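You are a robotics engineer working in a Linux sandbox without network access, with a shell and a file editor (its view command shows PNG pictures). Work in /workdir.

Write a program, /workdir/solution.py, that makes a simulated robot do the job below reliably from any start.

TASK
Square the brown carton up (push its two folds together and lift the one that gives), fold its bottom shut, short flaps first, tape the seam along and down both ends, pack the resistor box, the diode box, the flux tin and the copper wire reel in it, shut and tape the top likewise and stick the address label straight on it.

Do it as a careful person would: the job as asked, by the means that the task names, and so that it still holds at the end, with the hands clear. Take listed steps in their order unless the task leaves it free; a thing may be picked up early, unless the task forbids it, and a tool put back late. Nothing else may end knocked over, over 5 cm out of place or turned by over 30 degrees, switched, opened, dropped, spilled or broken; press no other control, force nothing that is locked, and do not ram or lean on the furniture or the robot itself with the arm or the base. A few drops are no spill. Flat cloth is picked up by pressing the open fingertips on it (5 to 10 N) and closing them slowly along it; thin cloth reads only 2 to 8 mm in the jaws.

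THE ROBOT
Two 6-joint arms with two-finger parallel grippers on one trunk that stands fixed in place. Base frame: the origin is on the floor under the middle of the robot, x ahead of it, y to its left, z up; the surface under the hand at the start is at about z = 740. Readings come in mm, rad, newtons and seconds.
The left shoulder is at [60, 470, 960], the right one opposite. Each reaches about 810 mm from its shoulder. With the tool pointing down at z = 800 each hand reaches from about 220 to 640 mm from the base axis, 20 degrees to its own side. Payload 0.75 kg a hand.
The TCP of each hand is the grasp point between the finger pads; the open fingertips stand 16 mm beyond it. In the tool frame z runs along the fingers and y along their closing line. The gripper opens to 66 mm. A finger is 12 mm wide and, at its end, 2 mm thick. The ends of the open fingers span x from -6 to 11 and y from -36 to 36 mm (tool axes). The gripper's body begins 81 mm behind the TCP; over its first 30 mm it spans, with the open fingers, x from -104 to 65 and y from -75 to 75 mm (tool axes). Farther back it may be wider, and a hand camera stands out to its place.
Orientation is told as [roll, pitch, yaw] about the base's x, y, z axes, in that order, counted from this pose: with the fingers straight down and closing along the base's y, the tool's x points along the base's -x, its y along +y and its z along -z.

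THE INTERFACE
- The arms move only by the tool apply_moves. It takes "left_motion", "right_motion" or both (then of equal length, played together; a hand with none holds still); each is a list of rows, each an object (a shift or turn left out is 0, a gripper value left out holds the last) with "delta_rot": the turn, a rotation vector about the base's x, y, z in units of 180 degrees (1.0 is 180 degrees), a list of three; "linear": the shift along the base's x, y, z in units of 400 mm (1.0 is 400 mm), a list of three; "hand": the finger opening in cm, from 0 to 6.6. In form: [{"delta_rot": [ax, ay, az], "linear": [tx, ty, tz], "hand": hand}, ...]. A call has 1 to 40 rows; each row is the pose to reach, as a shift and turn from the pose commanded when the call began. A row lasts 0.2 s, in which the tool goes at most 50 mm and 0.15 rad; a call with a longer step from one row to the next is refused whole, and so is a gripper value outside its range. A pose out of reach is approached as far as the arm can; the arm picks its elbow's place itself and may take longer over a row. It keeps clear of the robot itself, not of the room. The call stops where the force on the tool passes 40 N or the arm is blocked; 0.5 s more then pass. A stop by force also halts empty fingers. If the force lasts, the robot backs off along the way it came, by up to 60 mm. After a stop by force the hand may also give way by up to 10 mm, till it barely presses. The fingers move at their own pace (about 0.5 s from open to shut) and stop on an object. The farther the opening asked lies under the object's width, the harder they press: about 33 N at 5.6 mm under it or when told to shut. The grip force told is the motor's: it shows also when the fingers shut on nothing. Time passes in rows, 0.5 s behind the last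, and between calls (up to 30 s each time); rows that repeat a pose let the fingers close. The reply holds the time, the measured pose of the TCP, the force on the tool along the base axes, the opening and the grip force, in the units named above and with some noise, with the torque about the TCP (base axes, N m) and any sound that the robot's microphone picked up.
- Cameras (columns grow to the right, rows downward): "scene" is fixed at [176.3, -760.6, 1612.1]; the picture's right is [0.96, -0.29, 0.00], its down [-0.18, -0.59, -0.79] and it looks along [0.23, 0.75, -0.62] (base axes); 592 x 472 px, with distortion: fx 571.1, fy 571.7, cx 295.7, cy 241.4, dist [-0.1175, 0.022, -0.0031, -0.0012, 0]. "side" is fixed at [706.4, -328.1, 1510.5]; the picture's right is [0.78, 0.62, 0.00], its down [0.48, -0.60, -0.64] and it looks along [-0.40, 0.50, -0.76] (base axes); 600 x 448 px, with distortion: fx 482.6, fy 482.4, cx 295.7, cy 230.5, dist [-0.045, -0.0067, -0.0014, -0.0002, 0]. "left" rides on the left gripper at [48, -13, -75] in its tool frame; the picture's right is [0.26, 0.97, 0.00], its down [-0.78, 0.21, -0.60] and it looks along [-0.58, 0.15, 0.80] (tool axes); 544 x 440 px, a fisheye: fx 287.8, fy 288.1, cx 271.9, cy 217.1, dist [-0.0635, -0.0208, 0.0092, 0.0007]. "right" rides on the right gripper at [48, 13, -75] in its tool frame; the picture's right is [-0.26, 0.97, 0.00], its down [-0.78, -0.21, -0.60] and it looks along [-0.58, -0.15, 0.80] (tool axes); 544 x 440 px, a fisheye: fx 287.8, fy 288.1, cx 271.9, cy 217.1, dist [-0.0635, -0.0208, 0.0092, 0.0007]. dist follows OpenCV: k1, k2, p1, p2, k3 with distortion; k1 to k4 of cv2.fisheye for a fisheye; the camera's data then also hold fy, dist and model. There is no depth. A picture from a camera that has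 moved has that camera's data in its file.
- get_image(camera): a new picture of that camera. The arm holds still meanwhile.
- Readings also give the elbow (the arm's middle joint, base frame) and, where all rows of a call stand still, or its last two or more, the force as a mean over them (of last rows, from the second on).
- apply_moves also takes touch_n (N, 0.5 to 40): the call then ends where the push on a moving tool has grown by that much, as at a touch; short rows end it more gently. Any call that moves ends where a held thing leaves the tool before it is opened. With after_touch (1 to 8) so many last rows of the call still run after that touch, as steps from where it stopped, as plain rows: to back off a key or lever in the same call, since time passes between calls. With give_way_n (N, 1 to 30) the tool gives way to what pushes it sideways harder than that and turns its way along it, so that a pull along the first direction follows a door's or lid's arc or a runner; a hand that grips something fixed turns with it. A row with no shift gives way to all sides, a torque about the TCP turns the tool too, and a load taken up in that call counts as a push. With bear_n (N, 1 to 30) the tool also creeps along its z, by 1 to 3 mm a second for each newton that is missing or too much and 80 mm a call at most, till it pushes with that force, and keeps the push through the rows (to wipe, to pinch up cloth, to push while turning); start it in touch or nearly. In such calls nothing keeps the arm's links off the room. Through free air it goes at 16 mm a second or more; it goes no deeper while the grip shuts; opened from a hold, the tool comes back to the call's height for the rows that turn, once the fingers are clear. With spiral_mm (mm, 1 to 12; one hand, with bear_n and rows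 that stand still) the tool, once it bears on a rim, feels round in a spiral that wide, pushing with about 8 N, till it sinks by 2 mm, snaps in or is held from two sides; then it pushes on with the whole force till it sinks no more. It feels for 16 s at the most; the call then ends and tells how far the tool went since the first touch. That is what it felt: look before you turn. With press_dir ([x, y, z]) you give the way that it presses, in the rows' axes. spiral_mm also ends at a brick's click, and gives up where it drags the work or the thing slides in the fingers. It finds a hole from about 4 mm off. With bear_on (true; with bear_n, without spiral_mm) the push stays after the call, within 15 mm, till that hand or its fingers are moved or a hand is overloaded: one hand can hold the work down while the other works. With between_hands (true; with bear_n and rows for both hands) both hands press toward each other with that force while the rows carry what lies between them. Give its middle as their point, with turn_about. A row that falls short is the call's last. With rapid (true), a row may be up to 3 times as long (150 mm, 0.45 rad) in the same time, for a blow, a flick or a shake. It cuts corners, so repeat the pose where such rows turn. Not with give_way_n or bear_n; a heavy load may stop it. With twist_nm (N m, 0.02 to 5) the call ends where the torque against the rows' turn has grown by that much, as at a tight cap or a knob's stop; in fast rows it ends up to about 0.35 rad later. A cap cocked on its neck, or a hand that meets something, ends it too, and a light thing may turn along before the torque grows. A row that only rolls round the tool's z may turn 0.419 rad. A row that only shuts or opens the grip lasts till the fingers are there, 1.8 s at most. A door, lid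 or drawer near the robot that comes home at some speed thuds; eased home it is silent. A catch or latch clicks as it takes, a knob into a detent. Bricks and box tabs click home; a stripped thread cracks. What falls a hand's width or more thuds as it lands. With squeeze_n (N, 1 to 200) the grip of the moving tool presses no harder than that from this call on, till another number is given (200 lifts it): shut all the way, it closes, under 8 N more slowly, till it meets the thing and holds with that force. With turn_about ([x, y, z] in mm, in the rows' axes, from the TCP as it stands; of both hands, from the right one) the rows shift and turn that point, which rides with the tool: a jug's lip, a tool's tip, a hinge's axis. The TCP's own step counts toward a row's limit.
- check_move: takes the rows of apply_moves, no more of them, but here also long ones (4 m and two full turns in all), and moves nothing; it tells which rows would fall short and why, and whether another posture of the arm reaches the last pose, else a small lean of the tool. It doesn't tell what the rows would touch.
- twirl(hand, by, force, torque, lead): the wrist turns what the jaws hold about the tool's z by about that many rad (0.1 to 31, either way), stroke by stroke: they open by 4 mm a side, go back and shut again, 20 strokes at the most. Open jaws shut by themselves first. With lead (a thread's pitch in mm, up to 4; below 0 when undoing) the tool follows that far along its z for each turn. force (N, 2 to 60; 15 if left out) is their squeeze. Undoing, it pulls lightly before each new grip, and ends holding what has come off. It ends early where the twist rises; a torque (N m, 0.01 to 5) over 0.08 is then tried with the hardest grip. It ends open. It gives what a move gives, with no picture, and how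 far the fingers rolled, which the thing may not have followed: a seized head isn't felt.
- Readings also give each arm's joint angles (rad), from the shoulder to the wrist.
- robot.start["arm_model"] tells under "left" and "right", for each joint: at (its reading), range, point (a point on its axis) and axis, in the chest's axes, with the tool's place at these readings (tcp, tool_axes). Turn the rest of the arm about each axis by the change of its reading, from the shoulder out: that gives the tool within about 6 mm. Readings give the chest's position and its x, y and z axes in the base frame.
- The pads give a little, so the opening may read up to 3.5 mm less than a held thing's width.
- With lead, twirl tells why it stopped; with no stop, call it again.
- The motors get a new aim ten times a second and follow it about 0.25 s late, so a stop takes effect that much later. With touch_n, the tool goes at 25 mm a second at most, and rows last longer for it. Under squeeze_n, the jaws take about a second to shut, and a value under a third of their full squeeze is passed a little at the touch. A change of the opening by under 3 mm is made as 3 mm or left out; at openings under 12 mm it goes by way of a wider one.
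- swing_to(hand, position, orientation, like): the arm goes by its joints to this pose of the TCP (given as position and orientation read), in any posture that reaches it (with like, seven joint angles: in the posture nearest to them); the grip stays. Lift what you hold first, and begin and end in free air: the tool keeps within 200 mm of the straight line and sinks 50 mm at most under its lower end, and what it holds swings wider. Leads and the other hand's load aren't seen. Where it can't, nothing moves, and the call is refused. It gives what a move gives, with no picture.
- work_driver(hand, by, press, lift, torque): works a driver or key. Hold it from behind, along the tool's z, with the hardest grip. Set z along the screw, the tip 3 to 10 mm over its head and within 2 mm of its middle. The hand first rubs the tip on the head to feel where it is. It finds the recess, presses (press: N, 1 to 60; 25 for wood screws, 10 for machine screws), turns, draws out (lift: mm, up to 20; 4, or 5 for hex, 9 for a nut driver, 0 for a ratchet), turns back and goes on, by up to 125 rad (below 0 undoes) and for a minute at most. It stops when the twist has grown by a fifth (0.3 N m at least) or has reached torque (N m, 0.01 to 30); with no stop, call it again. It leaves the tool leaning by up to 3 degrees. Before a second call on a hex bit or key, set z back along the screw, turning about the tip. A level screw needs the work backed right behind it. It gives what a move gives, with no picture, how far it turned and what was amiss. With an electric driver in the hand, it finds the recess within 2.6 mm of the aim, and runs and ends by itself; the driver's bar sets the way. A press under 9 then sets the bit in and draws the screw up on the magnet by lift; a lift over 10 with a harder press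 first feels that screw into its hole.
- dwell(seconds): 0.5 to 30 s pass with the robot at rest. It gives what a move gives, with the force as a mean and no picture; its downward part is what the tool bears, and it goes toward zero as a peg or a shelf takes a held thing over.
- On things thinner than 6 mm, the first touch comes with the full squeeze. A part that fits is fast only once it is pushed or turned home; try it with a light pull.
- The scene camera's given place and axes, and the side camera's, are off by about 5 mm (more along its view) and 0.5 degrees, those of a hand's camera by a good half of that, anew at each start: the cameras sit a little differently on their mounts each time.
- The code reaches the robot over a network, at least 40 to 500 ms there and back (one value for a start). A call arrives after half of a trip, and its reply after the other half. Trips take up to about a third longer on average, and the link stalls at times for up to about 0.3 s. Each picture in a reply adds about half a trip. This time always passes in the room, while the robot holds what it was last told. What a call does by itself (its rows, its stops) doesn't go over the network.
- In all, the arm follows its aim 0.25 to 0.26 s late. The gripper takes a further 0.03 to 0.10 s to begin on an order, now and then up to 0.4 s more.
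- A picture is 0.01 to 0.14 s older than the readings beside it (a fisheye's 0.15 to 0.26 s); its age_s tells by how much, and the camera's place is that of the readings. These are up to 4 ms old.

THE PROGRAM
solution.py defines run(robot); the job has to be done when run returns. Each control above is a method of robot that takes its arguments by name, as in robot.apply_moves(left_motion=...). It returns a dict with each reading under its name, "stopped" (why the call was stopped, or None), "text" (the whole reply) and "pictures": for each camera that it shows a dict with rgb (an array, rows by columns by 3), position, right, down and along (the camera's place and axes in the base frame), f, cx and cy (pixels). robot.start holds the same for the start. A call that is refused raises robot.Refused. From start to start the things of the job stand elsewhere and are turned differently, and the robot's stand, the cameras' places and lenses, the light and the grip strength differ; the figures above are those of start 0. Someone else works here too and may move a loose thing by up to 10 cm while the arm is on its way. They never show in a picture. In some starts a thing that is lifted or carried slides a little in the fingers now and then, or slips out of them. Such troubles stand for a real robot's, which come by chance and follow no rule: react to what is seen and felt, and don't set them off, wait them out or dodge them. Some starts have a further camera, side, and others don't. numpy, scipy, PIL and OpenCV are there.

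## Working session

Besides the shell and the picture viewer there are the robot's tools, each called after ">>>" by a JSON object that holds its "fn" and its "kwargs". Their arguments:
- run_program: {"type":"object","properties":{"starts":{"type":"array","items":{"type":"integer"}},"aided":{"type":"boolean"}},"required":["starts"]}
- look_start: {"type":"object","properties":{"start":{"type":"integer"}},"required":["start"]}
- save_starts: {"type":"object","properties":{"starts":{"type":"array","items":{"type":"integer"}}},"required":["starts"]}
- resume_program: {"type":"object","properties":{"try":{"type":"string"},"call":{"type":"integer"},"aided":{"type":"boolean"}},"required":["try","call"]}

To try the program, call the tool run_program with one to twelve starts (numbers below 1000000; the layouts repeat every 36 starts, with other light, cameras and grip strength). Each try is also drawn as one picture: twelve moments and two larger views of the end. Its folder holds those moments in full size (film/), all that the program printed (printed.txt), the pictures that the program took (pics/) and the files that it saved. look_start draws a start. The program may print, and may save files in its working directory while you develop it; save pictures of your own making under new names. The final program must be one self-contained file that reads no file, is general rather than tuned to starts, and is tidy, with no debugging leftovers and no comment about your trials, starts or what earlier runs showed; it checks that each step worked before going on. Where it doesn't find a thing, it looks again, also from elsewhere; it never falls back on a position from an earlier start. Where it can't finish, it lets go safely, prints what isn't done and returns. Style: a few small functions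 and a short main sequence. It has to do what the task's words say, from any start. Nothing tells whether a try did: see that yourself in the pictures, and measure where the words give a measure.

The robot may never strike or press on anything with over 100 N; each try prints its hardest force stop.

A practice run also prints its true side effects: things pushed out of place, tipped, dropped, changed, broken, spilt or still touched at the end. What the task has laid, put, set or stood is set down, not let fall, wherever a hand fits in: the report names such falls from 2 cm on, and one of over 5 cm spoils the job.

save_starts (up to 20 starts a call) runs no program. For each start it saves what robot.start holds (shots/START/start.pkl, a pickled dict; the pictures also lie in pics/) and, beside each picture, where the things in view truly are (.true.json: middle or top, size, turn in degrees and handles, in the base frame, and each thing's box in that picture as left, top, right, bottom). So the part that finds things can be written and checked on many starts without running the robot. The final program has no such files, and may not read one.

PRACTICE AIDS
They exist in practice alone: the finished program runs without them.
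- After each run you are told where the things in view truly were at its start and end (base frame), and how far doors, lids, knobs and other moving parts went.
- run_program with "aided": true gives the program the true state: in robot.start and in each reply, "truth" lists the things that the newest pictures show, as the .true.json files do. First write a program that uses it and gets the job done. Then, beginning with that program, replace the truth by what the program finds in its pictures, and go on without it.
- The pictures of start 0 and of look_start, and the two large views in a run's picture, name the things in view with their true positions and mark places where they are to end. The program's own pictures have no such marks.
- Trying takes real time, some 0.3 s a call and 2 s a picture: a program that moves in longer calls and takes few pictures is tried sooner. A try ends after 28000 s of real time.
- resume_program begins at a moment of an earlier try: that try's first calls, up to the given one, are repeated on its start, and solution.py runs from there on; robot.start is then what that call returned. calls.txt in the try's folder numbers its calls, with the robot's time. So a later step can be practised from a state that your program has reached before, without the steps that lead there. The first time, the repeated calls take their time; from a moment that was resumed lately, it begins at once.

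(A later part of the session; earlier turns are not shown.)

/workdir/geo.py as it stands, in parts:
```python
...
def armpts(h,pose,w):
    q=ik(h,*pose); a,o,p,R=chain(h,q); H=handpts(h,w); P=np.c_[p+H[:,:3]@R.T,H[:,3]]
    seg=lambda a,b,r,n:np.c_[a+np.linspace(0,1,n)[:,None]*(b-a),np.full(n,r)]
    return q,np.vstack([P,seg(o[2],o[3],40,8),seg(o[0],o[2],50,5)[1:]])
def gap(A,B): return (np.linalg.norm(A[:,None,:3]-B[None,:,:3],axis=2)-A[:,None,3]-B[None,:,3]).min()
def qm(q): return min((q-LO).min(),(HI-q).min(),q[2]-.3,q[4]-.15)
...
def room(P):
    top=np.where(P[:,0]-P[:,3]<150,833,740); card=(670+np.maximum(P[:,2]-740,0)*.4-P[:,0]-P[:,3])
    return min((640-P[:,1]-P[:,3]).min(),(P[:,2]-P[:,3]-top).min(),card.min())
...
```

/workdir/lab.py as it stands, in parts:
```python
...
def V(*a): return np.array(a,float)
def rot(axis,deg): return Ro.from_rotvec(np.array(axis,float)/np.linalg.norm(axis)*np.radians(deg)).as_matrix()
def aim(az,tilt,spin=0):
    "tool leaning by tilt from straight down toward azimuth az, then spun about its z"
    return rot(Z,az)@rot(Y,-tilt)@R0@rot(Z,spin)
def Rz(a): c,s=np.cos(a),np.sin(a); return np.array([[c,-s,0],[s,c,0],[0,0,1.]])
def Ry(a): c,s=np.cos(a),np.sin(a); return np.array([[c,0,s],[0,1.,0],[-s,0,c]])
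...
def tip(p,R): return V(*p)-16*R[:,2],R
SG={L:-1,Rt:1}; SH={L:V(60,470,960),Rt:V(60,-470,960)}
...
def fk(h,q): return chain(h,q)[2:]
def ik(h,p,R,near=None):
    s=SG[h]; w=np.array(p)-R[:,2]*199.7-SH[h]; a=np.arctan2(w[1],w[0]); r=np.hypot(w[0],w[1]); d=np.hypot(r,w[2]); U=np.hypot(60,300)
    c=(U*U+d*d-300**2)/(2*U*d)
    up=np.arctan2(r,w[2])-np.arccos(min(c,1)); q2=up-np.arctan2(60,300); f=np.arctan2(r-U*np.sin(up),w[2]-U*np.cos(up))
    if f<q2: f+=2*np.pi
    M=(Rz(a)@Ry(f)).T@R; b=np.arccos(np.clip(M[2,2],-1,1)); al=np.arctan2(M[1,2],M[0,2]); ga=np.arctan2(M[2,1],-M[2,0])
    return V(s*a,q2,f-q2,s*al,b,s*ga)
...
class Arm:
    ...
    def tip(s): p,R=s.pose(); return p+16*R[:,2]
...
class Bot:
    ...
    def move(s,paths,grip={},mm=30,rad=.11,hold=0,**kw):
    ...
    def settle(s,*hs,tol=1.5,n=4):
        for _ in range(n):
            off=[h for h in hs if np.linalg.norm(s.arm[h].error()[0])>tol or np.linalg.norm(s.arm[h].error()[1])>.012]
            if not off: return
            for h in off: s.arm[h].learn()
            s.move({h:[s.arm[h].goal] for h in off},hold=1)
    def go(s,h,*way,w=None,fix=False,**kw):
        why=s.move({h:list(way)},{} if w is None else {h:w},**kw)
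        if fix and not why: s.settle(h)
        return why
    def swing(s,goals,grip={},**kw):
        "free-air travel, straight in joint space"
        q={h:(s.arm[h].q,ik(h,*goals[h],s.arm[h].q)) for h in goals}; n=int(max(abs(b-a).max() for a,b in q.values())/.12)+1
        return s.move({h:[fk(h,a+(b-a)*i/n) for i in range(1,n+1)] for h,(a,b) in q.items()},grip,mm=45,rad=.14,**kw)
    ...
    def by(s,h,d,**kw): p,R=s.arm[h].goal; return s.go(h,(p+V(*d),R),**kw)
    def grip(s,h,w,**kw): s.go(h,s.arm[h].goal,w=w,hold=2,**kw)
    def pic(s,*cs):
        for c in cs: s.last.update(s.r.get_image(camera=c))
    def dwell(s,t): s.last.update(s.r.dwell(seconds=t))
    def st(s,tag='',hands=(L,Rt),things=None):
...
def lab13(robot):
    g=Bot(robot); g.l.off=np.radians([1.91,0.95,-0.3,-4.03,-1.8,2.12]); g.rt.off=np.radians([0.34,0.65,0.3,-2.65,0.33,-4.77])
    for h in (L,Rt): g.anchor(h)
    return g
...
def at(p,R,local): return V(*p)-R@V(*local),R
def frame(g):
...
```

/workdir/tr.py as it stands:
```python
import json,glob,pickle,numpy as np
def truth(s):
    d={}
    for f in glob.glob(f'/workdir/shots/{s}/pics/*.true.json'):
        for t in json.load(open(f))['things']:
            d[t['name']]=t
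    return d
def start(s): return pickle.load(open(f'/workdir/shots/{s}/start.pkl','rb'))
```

View /workdir/v/lay.png

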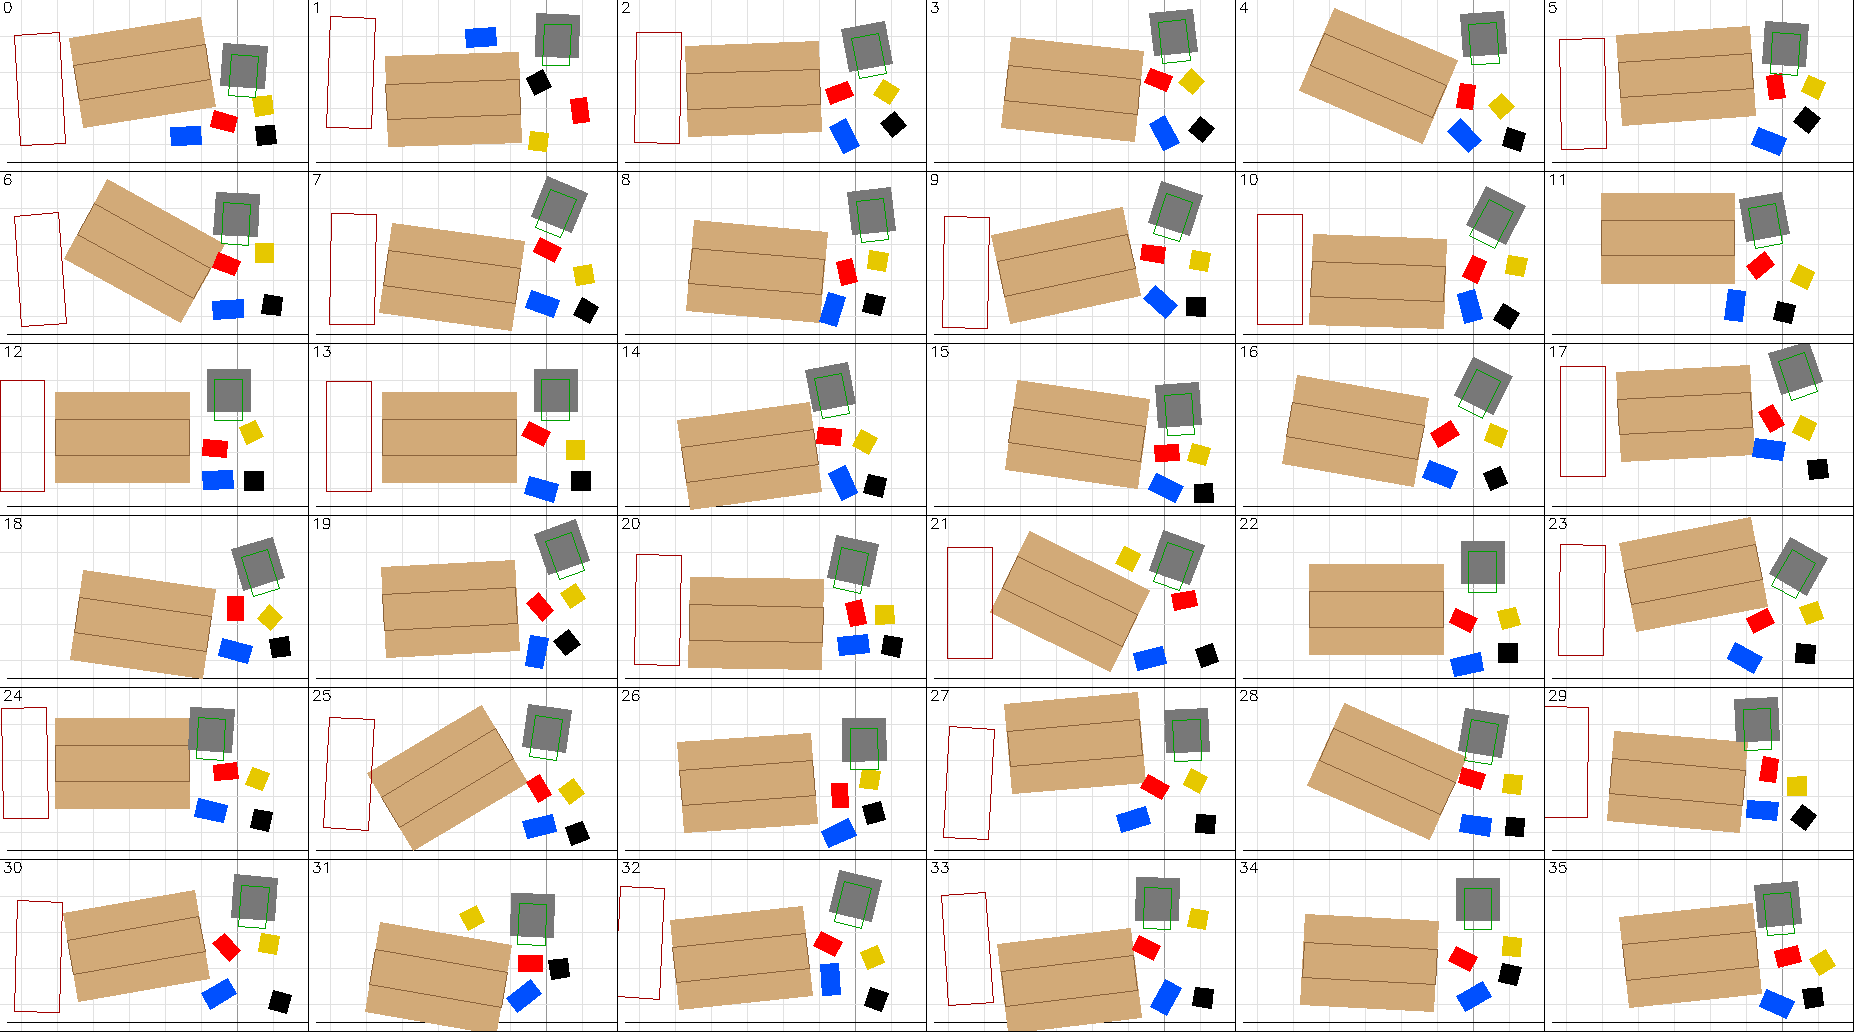

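```bash
cd /workdir && ls shots/13/pics runs/046_start13 && python3 -c "
from tr import *
for k,t in truth(13).items(): print(k,{a:b for a,b in t.items() if a not in('name','box')})
" && cat calib.py cam.py
```

```text
runs/046_start13:
calls.txt
film
film.png
pics
printed.txt
solution.py

shots/13/pics:
000_left.json
000_left.png
000_left.true.json
000_right.json
000_right.png
000_right.true.json
000_scene.json
000_scene.png
000_scene.true.json
000_side.json
000_side.png
000_side.true.json
resistor box {'centre': [296.0, 14.0, 755.0], 'size': [84.0, 50.0, 30.0], 'yaw': 74.0, 'tilt': 0, 'foot_top_z': [740.0, 770.0]}
brown carton inside {'top': [395.0, 345.0, 818.0], 'size': [208.0, 138.0], 'yaw': -90.0}
diode box {'centre': [450.0, 29.0, 754.0], 'size': [66.0, 44.0, 28.0], 'yaw': 63.0, 'tilt': 0, 'foot_top_z': [740.0, 768.0]}
flux tin {'centre': [406.0, -80.0, 753.0], 'size': [51.0, 51.0, 26.0], 'yaw': -90.0, 'tilt': 0, 'foot_top_z': [740.0, 766.0]}
copper wire reel {'centre': [320.0, -96.0, 756.0], 'size': [52.0, 52.0, 32.0], 'yaw': -90.0, 'tilt': 0, 'foot_top_z': [740.0, 772.0]}
address label {'centre': [545.0, -25.0, 815.0], 'size': [76.0, 114.0, 0.0], 'yaw': -90.0, 'tilt': 0, 'foot_top_z': [814.0, 816.0]}
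brown carton left bottom flap {'centre': [355.0, 380.0, 748.0], 'handles': [[325.0, 356.0, 749.0]], 'moves': 'turns', 'axis': [0.0, -1.0, 0.03], 'pivot': [393.0, 380.0, 748.0], 'now': 0.0, 'shut_open': [90.0, 0.0]}
brown carton front bottom flap {'centre': [351.0, 345.0, 742.0], 'handles': [[321.0, 381.0, 742.0]], 'moves': 'turns', 'axis': [0.0, 1.0, 0.0], 'pivot': [389.0, 345.0, 742.0], 'now': 0.0, 'shut_open': [90.0, 0.0]}
brown carton left wall {'centre': [440.0, 380.0, 748.0], 'moves': 'turns', 'axis': [-1.0, 0.0, 0.0], 'pivot': [440.0, 305.0, 749.0], 'now': 2.0, 'shut_open': [90.0, 0.0]}
brown carton back bottom flap {'centre': [351.0, 195.0, 751.0], 'handles': [[321.0, 160.0, 751.0]], 'moves': 'turns', 'axis': [0.0, -1.0, 0.0], 'pivot': [389.0, 195.0, 751.0], 'now': 0.0, 'shut_open': [90.0, 0.0]}
brown carton right bottom flap {'centre': [355.0, 160.0, 744.0], 'handles': [[325.0, 184.0, 744.0]], 'moves': 'turns', 'axis': [0.0, 1.0, -0.03], 'pivot': [393.0, 160.0, 744.0], 'now': -0.0, 'shut_open': [90.0, 0.0]}
red tape gun {'centre': [443.0, 550.0, 769.0], 'size': [307.0, 125.0, 58.0], 'yaw': 0.0, 'tilt': 0, 'foot_top_z': [740.0, 798.0], 'handles': [[350.0, 533.0, 769.0]]}
brown carton left top flap {'centre': [525.0, 380.0, 748.0], 'handles': [[555.0, 380.0, 748.0]], 'moves': 'turns', 'axis': [0.0, 1.0, -0.03], 'pivot': [487.0, 380.0, 748.0], 'now': 0.0, 'shut_open': [90.0, 0.0]}
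black banana plug {'centre': [329.0, -191.0, 746.0], 'size': [13.0, 13.0, 51.0], 'yaw': 90.0, 'tilt': 90, 'foot_top_z': [740.0, 753.0]}
brown carton front top flap {'centre': [529.0, 345.0, 742.0], 'handles': [[558.0, 345.0, 742.0]], 'moves': 'turns', 'axis': [0.0, -1.0, 0.0], 'pivot': [491.0, 345.0, 742.0], 'now': 0.0, 'shut_open': [90.0, 0.0]}
brown carton back wall {'centre': [440.0, 195.0, 751.0], 'moves': 'turns', 'axis': [-1.0, 0.0, 0.0], 'pivot': [440.0, 85.0, 749.0], 'now': 178.0, 'shut_open': [90.0, 0.0]}
from lab import *
from cam import *
import itertools,pickle
from scipy.optimize import least_squares
def feats(v):
    g=cv2.cvtColor(v['cam'].rgb,cv2.COLOR_RGB2GRAY)
    k,d=cv2.SIFT_create(contrastThreshold=0.012).detectAndCompute(g,None)
    uv=np.array([x.pt for x in k])-0.25; sz=np.array([x.size for x in k]); c=v['cam']
    ok=(cv2.blur(g,(5,5))[uv[:,1].round().astype(int),uv[:,0].round().astype(int)]>0.3*np.percentile(g,80))&(np.hypot(uv[:,0]-c.cx,uv[:,1]-c.cy)<262)&(sz<14)
    v['uv'],v['sz']=uv[ok],sz[ok]; v['d']=np.sqrt(d/d.sum(1,keepdims=True))[ok]; v['ray']=c.ray(v['uv'])@c.R
def match(V):
    M=[]
    for i,j in itertools.combinations(range(len(V)),2):
        a,b=V[i],V[j]; S=a['d']@b['d'].T; n=np.arange(len(S)); o=S.argmax(1); best=S[n,o]; mut=S.argmax(0)[o]==n; S[n,o]=0
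        ok=mut&(1-best<0.6*(1-S.max(1)))&(np.linalg.norm(a['uv']-b['uv'][o],axis=1)>4)
        M+=[(i,x,j,y) for x,y in zip(n[ok],o[ok])]
    return np.array(M)
def pose(v,y):
    p0,Ra=fk(v['h'],v['q']); p1,Rb=fk(v['h'],v['q']+y[:6]); c=v['cam']
    return p1+Rb@(Ra.T@(c.p-p0)+y[6:9]), Rb@Ro.from_rotvec(y[9:12]).as_matrix()@Ra.T@c.R
SD=np.tile(np.r_[np.radians([1.2,1.2,1.2,3,2,4]),[2.5]*3,[.004]*3],2)
def solve(V,M,verbose=False):
    ra=np.array([V[i]['ray'][x] for i,x,_,_ in M]); rb=np.array([V[j]['ray'][y] for _,_,j,y in M]); I,J=M[:,0],M[:,2]
    sz=np.array([np.hypot(V[i]['sz'][x],V[j]['sz'][y]) for i,x,j,y in M])
    def geo(x):
        Y=(x*SD).reshape(2,12); PR=[pose(v,Y[int(v['h']==Rt)]) for v in V]; P=np.array([a for a,_ in PR]); R=np.array([b for _,b in PR])
        return P[I],P[J],np.einsum('nij,nj->ni',R[I],ra),np.einsum('nij,nj->ni',R[J],rb)
    def res(x):
        pa,pb,a,b=geo(x); t=pb-pa; na,nb=np.cross(t,a),np.cross(t,b)
        return (na*b).sum(1)/np.sqrt((na**2).sum(1)+(nb**2).sum(1))
    def points(x):
        pa,pb,a,b=geo(x); t=pb-pa; c=(a*b).sum(1); s=((t*a).sum(1)-c*(t*b).sum(1))/(1-c*c+1e-9)
        return pa+a*s[:,None],s,c
    x=np.zeros(24); cnt=np.bincount(I*100+J)[I*100+J]
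    for sc in [.06,.04,.03,.02,.012,.008,.005,.004,.003,.002,.002,.002,.002]:
        r=res(x); Jm=np.stack([(res(x+1e-3*e)-r)/1e-3 for e in np.eye(24)],1); X,s,c=points(x)
        w=1/(1+(r/sc)**2)**2/sc**2*((s>60)&(s<1200))/(1+cnt/60)/(1+(sz/8)**2)
        H=Jm.T@(Jm*w[:,None])+np.eye(24); x=x-np.linalg.solve(H,Jm.T@(w*r)+x)
    if verbose: print('n',len(M),'inl',(abs(r)<.003).mean().round(2),'med',np.median(abs(r[abs(r)<.006]))*288)
    return (x*SD).reshape(2,12),np.linalg.inv(H),X[(abs(r)<.002)&(c<.9)]
def show(Y):
    for y in Y: print('   ',np.degrees(y[:6]).round(2),y[6:9].round(1),np.degrees(y[9:]).round(2))
TEST={L:[([400,300,760],aim(0,0)),([450,520,770],aim(0,0)),([380,100,850],aim(-50,30)),([380,250,1050],aim(0,90,90))],Rt:[([400,80,760],aim(60,42)),([330,-80,760],aim(0,0)),([380,160,850],aim(60,55))]}
def dev(Y,Z):
    return np.array([np.linalg.norm(fk(h,ik(h,np.array(p),R)+Y[k,:6])[0]-fk(h,ik(h,np.array(p),R)+Z[k,:6])[0]) for k,h in enumerate((L,Rt)) for p,R in TEST[h]]).round(1)
if __name__=='__main__':
  np.set_printoptions(precision=2,suppress=True,linewidth=170)
  for s in (13,1,6):
    st,log=pickle.load(open(f'runs/006_start{s}/log.pkl','rb'))
    V=[dict(h=e['h'],q=np.delete(e['r'][e['h']+'_joint angles'],2),cam=Cam(e['pic'])) for e in log if e['kind']=='still']
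    for v in V: feats(v)
    Y,C,X=solve(V,match(V),True); show(Y); print('nominal',dev(Y,Y*0))
    t=X[(abs(X[:,2]-745)<20)&(X[:,0]>260)]; print(np.histogram(t[:,2],np.arange(730,762,2))[0])
    for k in range(3):
        W=V[k::3]; Z,_,_=solve(W,match(W)); print(dev(Y,Z))
import json,cv2,numpy as np
class Cam:
    def __init__(s,d,rgb=None):
        s.p=np.array(d['position'],float); R=np.array([d['right'],d['down'],d['along']],float).T
        u,_,v=np.linalg.svd(R); s.R=u@v
        s.fx,s.fy,s.cx,s.cy=d['f'],d.get('fy',d['f']),d['cx'],d['cy']; s.k=np.array(d.get('dist',[0]*5),float); s.fish=d.get('model')=='fisheye'
        s.rgb=d.get('rgb') if rgb is None else rgb
    def proj(s,P):
        q=(np.asarray(P,float)-s.p)@s.R
        if s.fish:
            r=np.hypot(q[...,0],q[...,1])+1e-9; t=np.arctan2(r,q[...,2]); t2=t*t; k=s.k
            d=t*(1+t2*(k[0]+t2*(k[1]+t2*(k[2]+t2*k[3]))))/r
            x,y=q[...,0]*d,q[...,1]*d
        else:
            a,b=q[...,0]/q[...,2],q[...,1]/q[...,2]; r2=a*a+b*b; k=s.k
            d=1+r2*(k[0]+r2*(k[1]+r2*k[4])); x=a*d+2*k[2]*a*b+k[3]*(r2+2*a*a); y=b*d+k[2]*(r2+2*b*b)+2*k[3]*a*b
        return np.stack([x*s.fx+s.cx,y*s.fy+s.cy],-1)
    def ray(s,uv):
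        uv=np.asarray(uv,float); x=(uv[...,0]-s.cx)/s.fx; y=(uv[...,1]-s.cy)/s.fy; k=s.k
        if s.fish:
            rd=np.hypot(x,y)+1e-9; t=rd.copy()
            for _ in range(12):
                t2=t*t; t=rd/(1+t2*(k[0]+t2*(k[1]+t2*(k[2]+t2*k[3]))))
            d=np.stack([x/rd*np.sin(t),y/rd*np.sin(t),np.cos(t)],-1)
        else:
            a,b=x.copy(),y.copy()
            for _ in range(12):
                r2=a*a+b*b; d=1+r2*(k[0]+r2*(k[1]+r2*k[4]))
                a,b=(x-2*k[2]*a*b-k[3]*(r2+2*a*a))/d,(y-k[2]*(r2+2*b*b)-2*k[3]*a*b)/d
            d=np.stack([a,b,np.ones_like(a)],-1); d/=np.linalg.norm(d,axis=-1,keepdims=True)
        return d@s.R.T
    def onz(s,uv,z):
        d=s.ray(uv); return s.p+d*((z-s.p[2])/d[...,2])[...,None]
    def ortho(s,x0,x1,y0,y1,z,res=1.):
        X,Y=np.meshgrid(np.arange(x1,x0,-res),np.arange(y1,y0,-res),indexing='ij')
        uv=s.proj(np.stack([X,Y,np.full_like(X,z)],-1)).astype(np.float32)
        return cv2.remap(s.rgb,uv[...,0],uv[...,1],cv2.INTER_CUBIC)
def load(path):
    path=path[:-4] if path.endswith('.png') else path
    return Cam(json.load(open(path+'.json')),cv2.imread(path+'.png')[...,::-1].copy())
def grid(im,x0,x1,y0,y1,res,step=50):
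    im=im.copy()
    for x in range(int(np.ceil(x0/step))*step,int(x1),step):
        r=min(len(im)-1,int((x1-x)/res)); im[r,::4]=(0,255,255); cv2.putText(im,str(x),(0,r),0,.4,(0,255,255))
    for y in range(int(np.ceil(y0/step))*step,int(y1),step):
        c=min(im.shape[1]-1,int((y1-y)/res)); im[::4,c]=(0,255,255); cv2.putText(im,str(y),(c,10),0,.4,(0,255,255))
    return im
def save(f,im): cv2.imwrite(f,np.ascontiguousarray(im[...,::-1]))
```

```bash
cd /workdir && python3 -c "
import cv2,numpy as np
a=[cv2.imread(f'shots/13/pics/000_{c}.png') for c in ('scene','side','left','right')]
a=[cv2.resize(i,(800,620),interpolation=cv2.INTER_CUBIC) for i in a]
cv2.imwrite('v/a.png',np.vstack([np.hstack(a[:2]),np.hstack(a[2:])]))"; ls runs/046_start13/film; tail -3 runs/046_start13/calls.txt
```

```text
00_64s.png
01_80s.png
02_85s.png
03_97s.png
04_110s.png
05_125s.png
06_132s.png
07_152s.png
08_172s.png
09_193s.png
10_205s.png
11_218s.png
132 216.7 s apply_moves
133 217.8 s apply_moves
134 218.0 s get_image
```

View /workdir/v/a.png

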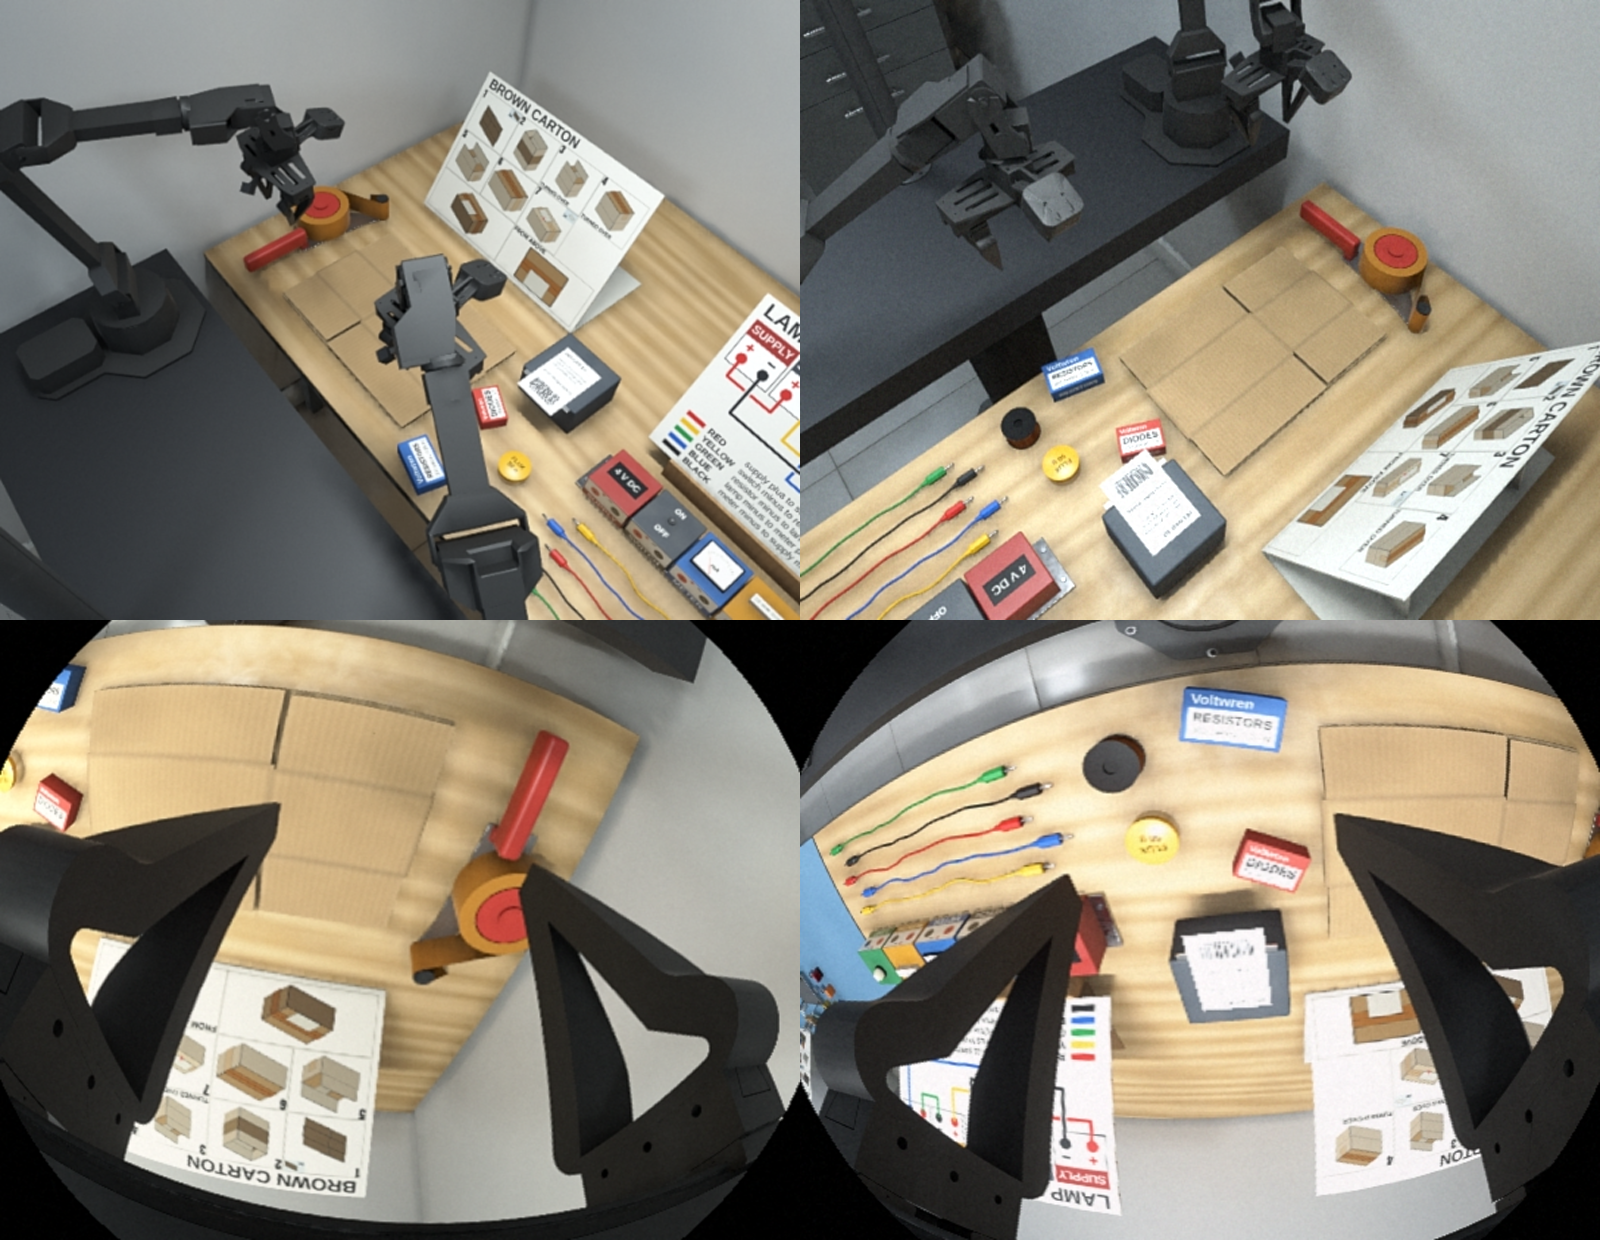

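View /workdir/runs/046_start13/film.png

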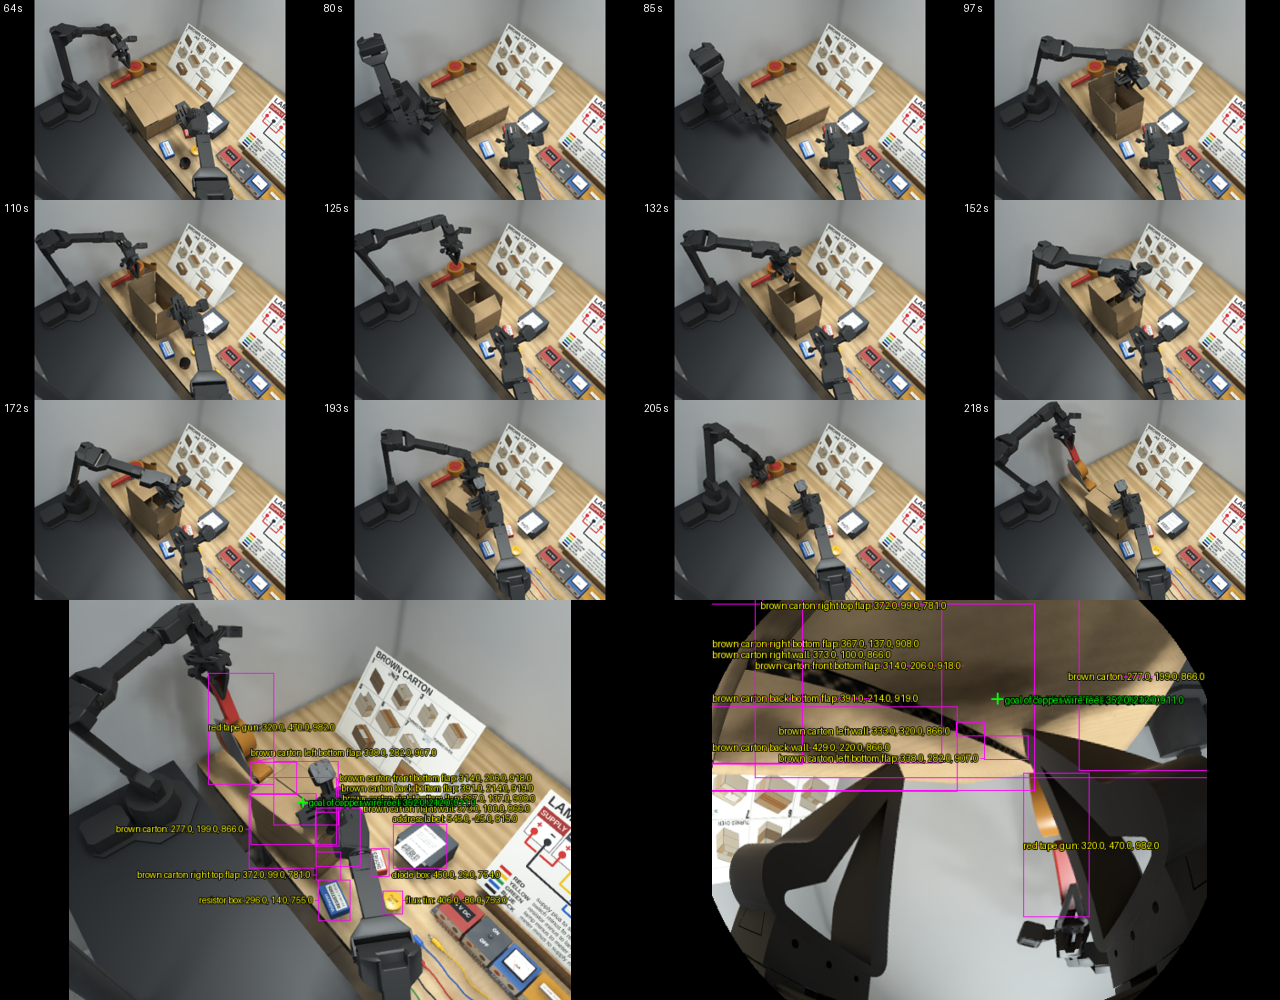

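```bash
cd /workdir && cat > work.py <<'EOF'
def box(g):
    c,A=frame(g); u=A[:,1]*np.sign(A[:,1]@V(1,.5,0)); a=np.degrees(np.arctan2(u[1],u[0])); print('carton',c.round(),round(a,1)); return c,rot(Z,a)
PARK={L:tip((330,400,1060),aim(-30,15)),Rt:tip((300,-80,1020),aim(60,45))}
def stand_path(c,yaw,to,az,beta=30,pitch=15):
    T=rot(Z,beta)@rot(Y,pitch)@np.array([Y,Z,X]).T; G=V(-100,-35,77); W=rot(Z,yaw)
    pre=[tip(c+W@(G+V(0,0,6)-d*rot(Z,beta)@X),W@T) for d in (70,0)]; way=[]
    for phi in (0,15,30,45,60,75,90):
        t=np.radians(phi); f=phi/90; q=c*(1-f)+V(*to,0)*f; q[2]=740+79*np.cos(t)+126*np.sin(t)+15; W=rot(Z,yaw*(1-f)+(az-90)*f)@rot(Y,phi)
        way.append(tip(q+W@(G+V(0,0,6)),W@T))
    T0=rot(Z,beta)@np.array([Y,Z,X]).T
    return pre,way,tip(q+W@G-16*Z,W@T0)
def standup(g,to,az):
    c,A=frame(g); u=A[:,1]; pre,way,end=stand_path(c,np.degrees(np.arctan2(-u[0],u[1])),to,az)
    g.go(Rt,PARK[Rt]); g.swing({L:tip((300,250,1060),aim(-10,30,-90))},{L:60}); g.swing({L:(pre[0][0]+50*Z,pre[0][1])}); g.go(L,pre[0],fix=True)
    g.go(L,pre[1],mm=12,fix=True); g.grip(L,0); g.st('grip',(L,))
    g.go(L,*way,mm=15); g.go(L,end,mm=5,rad=.05,hold=1); g.st('set',(L,)); g.grip(L,30); g.by(L,(0,0,90)); g.st('off',(L,))
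def short_pose(c,W,al,off=5):
    a=np.radians(al); r=np.interp(al,(0,60,100),(62,58,48)); o={}
    for h,s,R in ((L,1,aim(0,-10)),(Rt,-1,aim(0,58))):
        o[h]=tip(c+W@V(s*(110-r*np.sin(a)+off*np.cos(a)),0,47+r*np.cos(a)+off*np.sin(a)),W@R)
    return o
def long_pose(c,W,al,off=5,x=-45):
    a=np.radians(al); r=np.interp(al,(0,90),(62,46)); o={}
    for h,s,R in ((L,1,aim(-90,45)),(Rt,-1,aim(90,60))):
        o[h]=tip(c+W@V(x,s*(75-r*np.sin(a)+off*np.cos(a)),51+r*np.cos(a)+off*np.sin(a)),W@R)
    return o
def both(P,A,*a): return {h:[P(x,*a)[h] for x in A] for h in (L,Rt)}
def up(P,dz): return {h:(p+dz*Z,R) for h,(p,R) in P.items()}
def fold(g,P,A,w=60):
    g.swing(up(P(A[0],35),50),{L:w,Rt:w}); g.move(both(P,A[:1],30)); g.move(both(P,A[:1],15)); g.settle(L,Rt)
    for k in (A[:2],A[2:4],A[4:]): g.move(both(P,k),mm=8,hold=1); g.st('a%d'%k[-1])
    g.dwell(2); g.move(both(P,(70,45),10),mm=8); g.move({h:[up(P(30,35),50)[h]] for h in (L,Rt)}); g.st('off')
def crease_pose(c,W,s,inn,z): return tip(c+W@V(s*(109.5-inn),-22,47+z),W@aim(-90,10))
def crease(g,c,W,s,w=10):
    P=lambda inn,z:crease_pose(c,W,s,inn,z)
    g.swing({L:P(12,100)},{L:66}); g.go(L,P(12,55),fix=True); g.go(L,P(8,10),P(3,-27),mm=10,hold=1)
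    g.go(L,P(3,-27),w=w,hold=5); g.st('shut',(L,)); g.dwell(5); g.go(L,P(3,-27),w=66,hold=3); g.go(L,P(8,0),P(10,25),mm=5); g.go(L,P(10,100)); g.st('rest',(L,))
def hold_pose(c,W,z,x=-20,az=35,tilt=52): return at(c+W@V(x,0,55+z),W@aim(az,tilt),(7,0,16))
def hold(g,c,W,F=14,**k):
    P=lambda z:hold_pose(c,W,z,**k)
    g.swing({Rt:P(80)},{Rt:62}); g.go(Rt,P(55),fix=True); g.go(Rt,P(2),mm=8); g.rt.push=V(0,0,-F); g.go(Rt,P(-3),hold=3); g.st('held',(Rt,))
EOF
cat > mk.sh <<'EOF'
#!/bin/bash
cat lab.py work.py $1 > solution.py
EOF
cat > chk.py <<'EOF'
from geo import *
exec(open('work.py').read())
def body(h,pose,w=60):
    q,P=armpts(h,pose,w); B=Rz(SG[h]*q[0])@Ry(q[1]); return q,np.vstack([P,np.r_[SH[h]+B@[0,0,300.],40]])
def chk(name,h,poses,w=60):
    o=[body(h,p,w) for p in poses]; m=[qm(q) for q,_ in o]; k=int(np.argmin(m)); r=[room(P[np.r_[0:15,17:19,21:31,34:36]]) for _,P in o]
    print('%-10s %s margin %.2f at %d q'%(name,h[0],m[k],k),o[k][0],'room %.0f at %d'%(min(r),np.argmin(r)),'jump %.2f'%max([0]+[abs(a[0]-b[0]).max() for a,b in zip(o,o[1:])]))
def swingp(h,a,b): qa,qb=ik(h,*a),ik(h,*b); return [fk(h,qa+(qb-qa)*t) for t in np.linspace(0,1,12)]
if __name__=='__main__':
    to,az=(375,190),27
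    for beta in (15,30,45):
        pre,way,end=stand_path(V(360,345,817),0,to,az,beta); chk('stand%d'%beta,L,pre+way+[end]); chk('sw',L,swingp(L,tip((300,250,1060),aim(-10,30,-90)),(pre[0][0]+50*Z,pre[0][1])))
    for zc in (866,795):
        c,W=V(*to,zc),rot(Z,az)
        for h in (L,Rt):
            chk('short',h,[up(short_pose(c,W,0,35),50)[h]]+[short_pose(c,W,a)[h] for a in (0,30,60,95)]); chk('long',h,[up(long_pose(c,W,0,35),50)[h]]+[long_pose(c,W,a)[h] for a in (0,30,60,90)])
        chk('crease',L,[crease_pose(c,W,s,3,z) for s in (1,-1) for z in (100,-27)]); chk('hold',Rt,[hold_pose(c,W,z) for z in (80,0)])
        print('gap',[round(gap(body(L,f(c,W,90)[L])[1],body(Rt,f(c,W,90)[Rt])[1])) for f in (short_pose,long_pose)])
EOF
python3 chk.py
```

```text
stand15    l margin 0.31 at 8 q [ 0.98  0.69  0.79 -0.3   1.89 -1.72] room 15 at 0 jump 0.75
sw         l margin 0.57 at 11 q [ 1.86  0.06  2.5  -0.97  1.63  1.08] room 35 at 0 jump 0.13
stand30    l margin 0.38 at 8 q [ 1.07  0.66  0.91 -0.53  1.82 -1.6 ] room 15 at 0 jump 0.61
sw         l margin 0.47 at 11 q [ 1.71  0.2   2.28 -0.88  1.73  1.06] room 35 at 0 jump 0.13
stand45    l margin 0.40 at 8 q [ 1.15  0.67  1.   -0.76  1.8  -1.46] room 15 at 0 jump 0.53
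sw         l margin 0.35 at 11 q [ 1.56  0.32  2.07 -0.8   1.85  1.04] room 35 at 0 jump 0.13
short      l margin 0.28 at 0 q [0.39 0.63 0.71 0.14 1.92 0.9 ] room 189 at 3 jump 0.38
long       l margin 0.21 at 4 q [ 0.62 -0.18  2.44  1.15  0.36 -1.48] room 62 at 0 jump 0.24
short      r margin 0.35 at 4 q [ 1.39  0.87  0.96 -1.06  0.89  1.46] room 131 at 1 jump 0.12
long       r margin 0.22 at 4 q [ 0.88  1.    0.71  1.06  1.15 -1.49] room 167 at 4 jump 0.10
crease     l margin 0.75 at 3 q [ 0.98  0.19  1.88  0.03  0.9  -0.14] room 148 at 2 jump 0.52
hold       r margin 0.30 at 1 q [ 1.16  0.8   0.99 -0.14  0.45  0.18] room 187 at 1 jump 0.23
gap [102, 58]
short      l margin 0.55 at 0 q [0.39 0.59 1.01 0.13 1.65 0.87] room 131 at 4 jump 0.25
long       l margin 0.19 at 3 q [ 0.62 -0.05  2.51  1.71  0.34 -2.07] room 72 at 0 jump 0.40
short      r margin 0.24 at 4 q [ 1.39  0.98  1.   -1.18  0.82  1.63] room 60 at 1 jump 0.12
long       r margin 0.12 at 4 q [ 0.88  1.1   0.76  1.12  1.08 -1.63] room 96 at 4 jump 0.10
crease     l margin 0.53 at 3 q [ 0.98  0.33  1.96  0.03  0.68 -0.15] room 103 at 3 jump 0.55
hold       r margin 0.14 at 1 q [ 1.16  0.9   1.06 -0.22  0.29  0.26] room 116 at 1 jump 0.18
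gap [102, 58]
```

```bash
cd /workdir && sed -i 's/((L,1,aim(-90,45)),(Rt,-1,aim(90,60)))/((L,1,aim(-90,28)),(Rt,-1,aim(90,60)))/' work.py && cat > e23.py <<'EOF'
def run(robot):
    g=lab13(robot); standup(g,(375,190),27); c,W=box(g); g.go(L,(g.l.goal[0]+40*Z,g.l.goal[1]))
    fold(g,lambda *a:short_pose(c,W,*a),(0,15,35,55,75,92)); g.swing({Rt:PARK[Rt]}); g.by(L,(0,0,30))
    crease(g,*box(g),1); crease(g,*box(g),-1); c,W=box(g)
    fold(g,lambda *a:long_pose(c,W,*a),(0,15,35,55,70,85)); g.swing({L:PARK[L]})
    hold(g,*box(g)); g.pic('side')
EOF
./mk.sh e23.py
```

```text
(no output)
```

>>> {"fn": "resume_program", "kwargs": {"try": "030_start13", "call": 45, "aided": true}}

```text
start 13: the program ran to its end; ended at 215 s after 79 calls; force stops 0; side effects: pc carton right bottom is still touched; pc carton back bottom is still touched; picture: runs/054_start13/film.png
truly, at the start (base frame, mm): resistor box middle [296.0, 14.0, 755.0], turned 74.0 degrees; brown carton inside top [395.0, 345.0, 818.0], turned -90.0 degrees; diode box middle [450.0, 29.0, 754.0], turned 63.0 degrees; flux tin middle [406.0, -80.0, 753.0], turned -90.0 degrees; copper wire reel middle [320.0, -96.0, 756.0], turned -90.0 degrees; address label middle [545.0, -25.0, 815.0], turned -90.0 degrees; brown carton left bottom flap middle [355.0, 380.0, 748.0], turned to 0.0 degrees (shut 90.0, open 0.0); brown carton front bottom flap middle [351.0, 345.0, 742.0], turned to 0.0 degrees (shut 90.0, open 0.0); brown carton left wall middle [440.0, 380.0, 748.0], turned to 2.0 degrees (shut 90.0, open 0.0); brown carton back bottom flap middle [351.0, 195.0, 751.0], turned to 0.0 degrees (shut 90.0, open 0.0); brown carton right bottom flap middle [355.0, 160.0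, 744.0], turned to -0.0 degrees (shut 90.0, open 0.0); red tape gun middle [443.0, 550.0, 769.0], turned 0.0 degrees; brown carton left top flap middle [525.0, 380.0, 748.0], turned to 0.0 degrees (shut 90.0, open 0.0); black banana plug middle [329.0, -191.0, 746.0], turned 90.0 degrees; brown carton front top flap middle [529.0, 345.0, 742.0], turned to 0.0 degrees (shut 90.0, open 0.0); brown carton back wall middle [440.0, 195.0, 751.0], turned to 178.0 degrees (shut 90.0, open 0.0)
truly, at the end (base frame, mm): brown carton middle [302.0, 247.0, 895.0], turned -107.0 degrees; resistor box middle [295.0, 12.0, 755.0], turned 73.0 degrees; brown carton inside top [370.0, 210.0, 939.0], turned -107.0 degrees; diode box middle [451.0, 29.0, 754.0], turned 64.0 degrees; flux tin middle [406.0, -80.0, 753.0], turned -90.0 degrees; copper wire reel middle [320.0, -96.0, 756.0], turned -90.0 degrees; address label middle [545.0, -25.0, 815.0], turned -90.0 degrees; brown carton right bottom flap middle [346.0, 126.0, 932.0], turned to 55.9 degrees (shut 90.0, open 0.0); brown carton front bottom flap middle [291.0, 219.0, 979.0], turned to -1.3 degrees (shut 90.0, open 0.0); brown carton right wall middle [343.0, 120.0, 857.0], turned to 86.4 degrees (shut 90.0, open 0.0); brown carton back bottom flap middle [439.0, 164.0, 979.0], turned to -5.1 degrees (shut 90.0, open 0.0); brown carton back wall middle [446.0, 194.0, 895.0], turned to 93.6 degrees (shut 90.0, open 0.0); brown carton left bottom flap middle [394.0, 293.0, 1013.0], turned to 1.0 degrees (shut 90.0, open 0.0); brown carton right top flap middle [353.0, 147.0, 777.0], turned to 0.2 degrees (shut 90.0, open 0.0); brown carton left wall middle [405.0, 321.0, 933.0], turned to 86.4 degrees (shut 90.0, open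 0.0); brown carton front top flap middle [313.0, 276.0, 812.0], turned to 0.2 degrees (shut 90.0, open 0.0)
truly, parts that move: brown carton left bottom flap turns from 90 (shut) to 0 (open) degrees: 0 at the start, 0 to 8 on the way, 1 at the end; brown carton front bottom flap turns from 90 (shut) to 0 (open) degrees: 0 at the start, -5.1 to 0.5 on the way, -1.3 at the end; brown carton left wall turns from 90 (shut) to 0 (open) degrees: 2 at the start, 2 to 86.4 on the way, 86.4 at the end; brown carton back bottom flap turns from 90 (shut) to 0 (open) degrees: 0 at the start, -5.7 to 0.5 on the way, -5.1 at the end; brown carton right bottom flap turns from 90 (shut) to 0 (open) degrees: -0 at the start, -1.2 to 55.9 on the way, 55.9 at the end; brown carton left top flap turns from 90 (shut) to 0 (open) degrees: 0 at the start, 0 to 0 on the way, 0 at the end; brown carton front top flap turns from 90 (shut) to 0 (open) degrees: 0 at the start, -2.6 to 1.4 on the way, 0.2 at the end; brown carton back wall turns from 90 (shut) to 0 (open) degrees: 178 at the start, 93.6 to 178 on the way, 93.6 at the end
r); short by 28.0 mm and 0.017 rad)
TEXT right hand out of reach, approached as far as the arm can: row 1 (row 1: joint 5 at its end (1 is at the shoulder); short by 7.0 mm and 0.0 rad)
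STOP right hand out of reach, approached as far as the arm can: row 1 (row 1: joint 5 at its end (1 is at the shoulder); short by 7.0 mm and 0.0 rad)
a15 t188 |l 217,145,1017 e0,0,0 F1,-2,0 w60 |r 292,-18,975 e0,0,0 F-1,0,-2 w60 | [carton 259,212,866 y-98.0 t90] bb-1 fb-1 ft1 lb1 lw71@344,289,866 rb1 rw71@312,68,866
TEXT right hand out of reach, approached as far as the arm can: row 1 (row 1: joint 5 at its end (1 is at the shoulder); short by 15.0 mm and 0.017 rad)
STOP right hand out of reach, approached as far as the arm can: row 1 (row 1: joint 5 at its end (1 is at the shoulder); short by 15.0 mm and 0.017 rad)
a55 t191 |l 220,144,1015 e0,0,1 F0,-2,0 w60 |r 293,-17,976 e-1,-1,-1 F3,2,-2 w60 | [carton 259,212,866 y-98.0 t90] bb-1 fb-1 ft1 lb1 lw71@344,289,866 rb1 rw71@312,68,866
STOP right hand out of reach, approached as far as the arm can: row 1 (row 1: joint 5 at its end (1 is at the shoulder); short by 15.0 mm and 0.017 rad)
a85 t194 |l 225,142,1010 e0,0,1 F0,0,-1 w60 |r 293,-18,970 e0,0,3 F6,5,0 w60 | [carton 259,212,866 y-98.0 t90] bb-1 fb-1 ft1 lb1 lw71@344,289,866 rb1 rw71@312,68,866
TEXT right hand out of reach, approached as far as the arm can: row 1 (row 1: joint 5 at its end (1 is at the shoulder); short by 8.0 mm and 0.0 rad)
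STOP right hand out of reach, approached as far as the arm can: row 1 (row 1: joint 5 at its end (1 is at the shoulder); short by 8.0 mm and 0.0 rad)
TEXT right hand out of reach, approached as far as the arm can: row 1 (row 1: joint 5 at its end (1 is at the shoulder); short by 25.0 mm and 0.035 rad)
STOP right hand out of reach, approached as far as the arm can: row 1 (row 1: joint 5 at its end (1 is at the shoulder); short by 25.0 mm and 0.035 rad)
off t202 |l 232,138,1014 e0,1,-1 F1,-3,0 w60 |r 294,-15,978 e0,0,2 F-2,0,1 w60 | [carton 259,212,866 y-98.0 t90] bb-1 fb-1 ft1 lb1 lw71@344,289,866 rb1 rw71@312,68,866
carton [328. 178. 866.] 81.8
TEXT right hand out of reach, approached as far as the arm can: row 1 (row 1: the arm is stretched; short by 12.0 mm and 0.017 rad)
STOP right hand out of reach, approached as far as the arm can: row 1 (row 1: the arm is stretched; short by 12.0 mm and 0.017 rad)
held t215 |r 321,163,943 e2,0,-19 F6,9,28 w64 | [carton 302,247,895 y-107.0 t89] bb-5 fb-1 lb1 lw86@405,321,933 rb55 rw86@343,120,857
```

```bash
cd /workdir && head -20 runs/054_start13/printed.txt | cut -c1-220
```

```text
grip t87 |l 278,192,903 e-1,1,-1 F0,-3,1 w4 | [carton 384,223,747 y-96.0 t3] bb-5 ft1 lw82@396,328,819 rw82@372,105,828
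set t94 |l 379,105,968 e0,0,-3 F3,-7,3 w2 | [carton 368,271,866 y-152.0 t90] lw73@484,249,866 rw73@287,143,866
off t97 |l 378,106,1054 e1,0,1 F-4,4,-3 w30 | [carton 368,271,866 y-152.0 t90] lw73@484,249,866 rw73@287,143,866
carton [386. 196. 866.] 28.3
a15 t115 |l 475,243,974 e-2,0,-1 F9,-4,1 w60 |r 296,152,974 e2,-3,0 F-2,-7,0 w60 | [carton 349,251,866 y-123.0 t90] lb6 lw61@448,278,866 rb5 rw61@326,91,866
a55 t117 |l 445,228,952 e-3,-1,-1 F9,-3,1 w60 |r 328,169,963 e0,-3,-12 F-4,-12,5 w60 | [carton 353,247,866 y-101.0 t90] bb-1 fb-2 lb4 lw33@406,286,866 rb3 rw33@361,68,866
a92 t119 |l 440,224,916 e-1,0,0 F2,0,3 w60 |r 333,172,939 e0,-4,-22 F-1,3,14 w60 | [carton 352,251,866 y-96.0 t90] bb-2 fb-5 ft-1 lb6 lw26@394,291,866 rb4 rw26@367,71,866
off t125 |l 483,250,1032 e0,-2,1 F-8,3,-4 w60 |r 290,145,1038 e-1,-1,-6 F-2,-2,-2 w60 | [carton 262,216,866 y-95.0 t90] bb-1 fb-1 lb1 lw59@336,284,866 rb1 rw59@315,61,866
carton [326. 172. 866.] 84.6
shut t138 |l 368,275,901 e-10,2,-15 F3,-2,34 w18 | [carton 264,216,867 y-96.0 t90] bb-1 bt4 fb-1 ft-2 lb1 lw61@341,284,866 rb1
rest t150 |l 357,266,1012 e0,3,1 F0,0,-3 w66 | [carton 260,215,866 y-97.0 t90] bb-1 fb-1 lb1 lw61@337,283,866 rb1 rw61@310,62,866
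carton [324. 172. 866.] 83.0
STOP stopped in row 2 (left hand): the held thing left the tool; the commanded pose is now the measured one
shut t159 |l 333,58,900 e1,-1,0 F-1,3,0 w10 | [carton 254,211,870 y-95.0 t89] bb-1 bt2 fb-1 ft1 lb1 rb-1 rw71@313,69,866
rest t170 |l 335,71,1013 e-2,0,0 F-1,-1,-3 w66 | [carton 259,212,866 y-98.0 t90] bb-1 bt1 fb-1 lb1 lw71@344,289,866 rb1 rw71@312,68,866
carton [328. 178. 866.] 81.8
UNREACH right [304.16 -16.6  995.48] [ 0.8   1.1   0.28  1.04  2.17 -1.66]
UNREACH right [304.64 -24.82 992.58] [ 0.79  1.15  0.2   1.08  2.23 -1.7 ]
UNREACH right [323.86  -4.57 991.78] [ 0.79  1.16  0.2   1.07  2.22 -1.71]
TEXT right hand out of reach, approached as far as the arm can: row 1 (row 1: joint 5 at its end (1 is at the shoulder); short by 31.0 mm and 0.0 rad)
```

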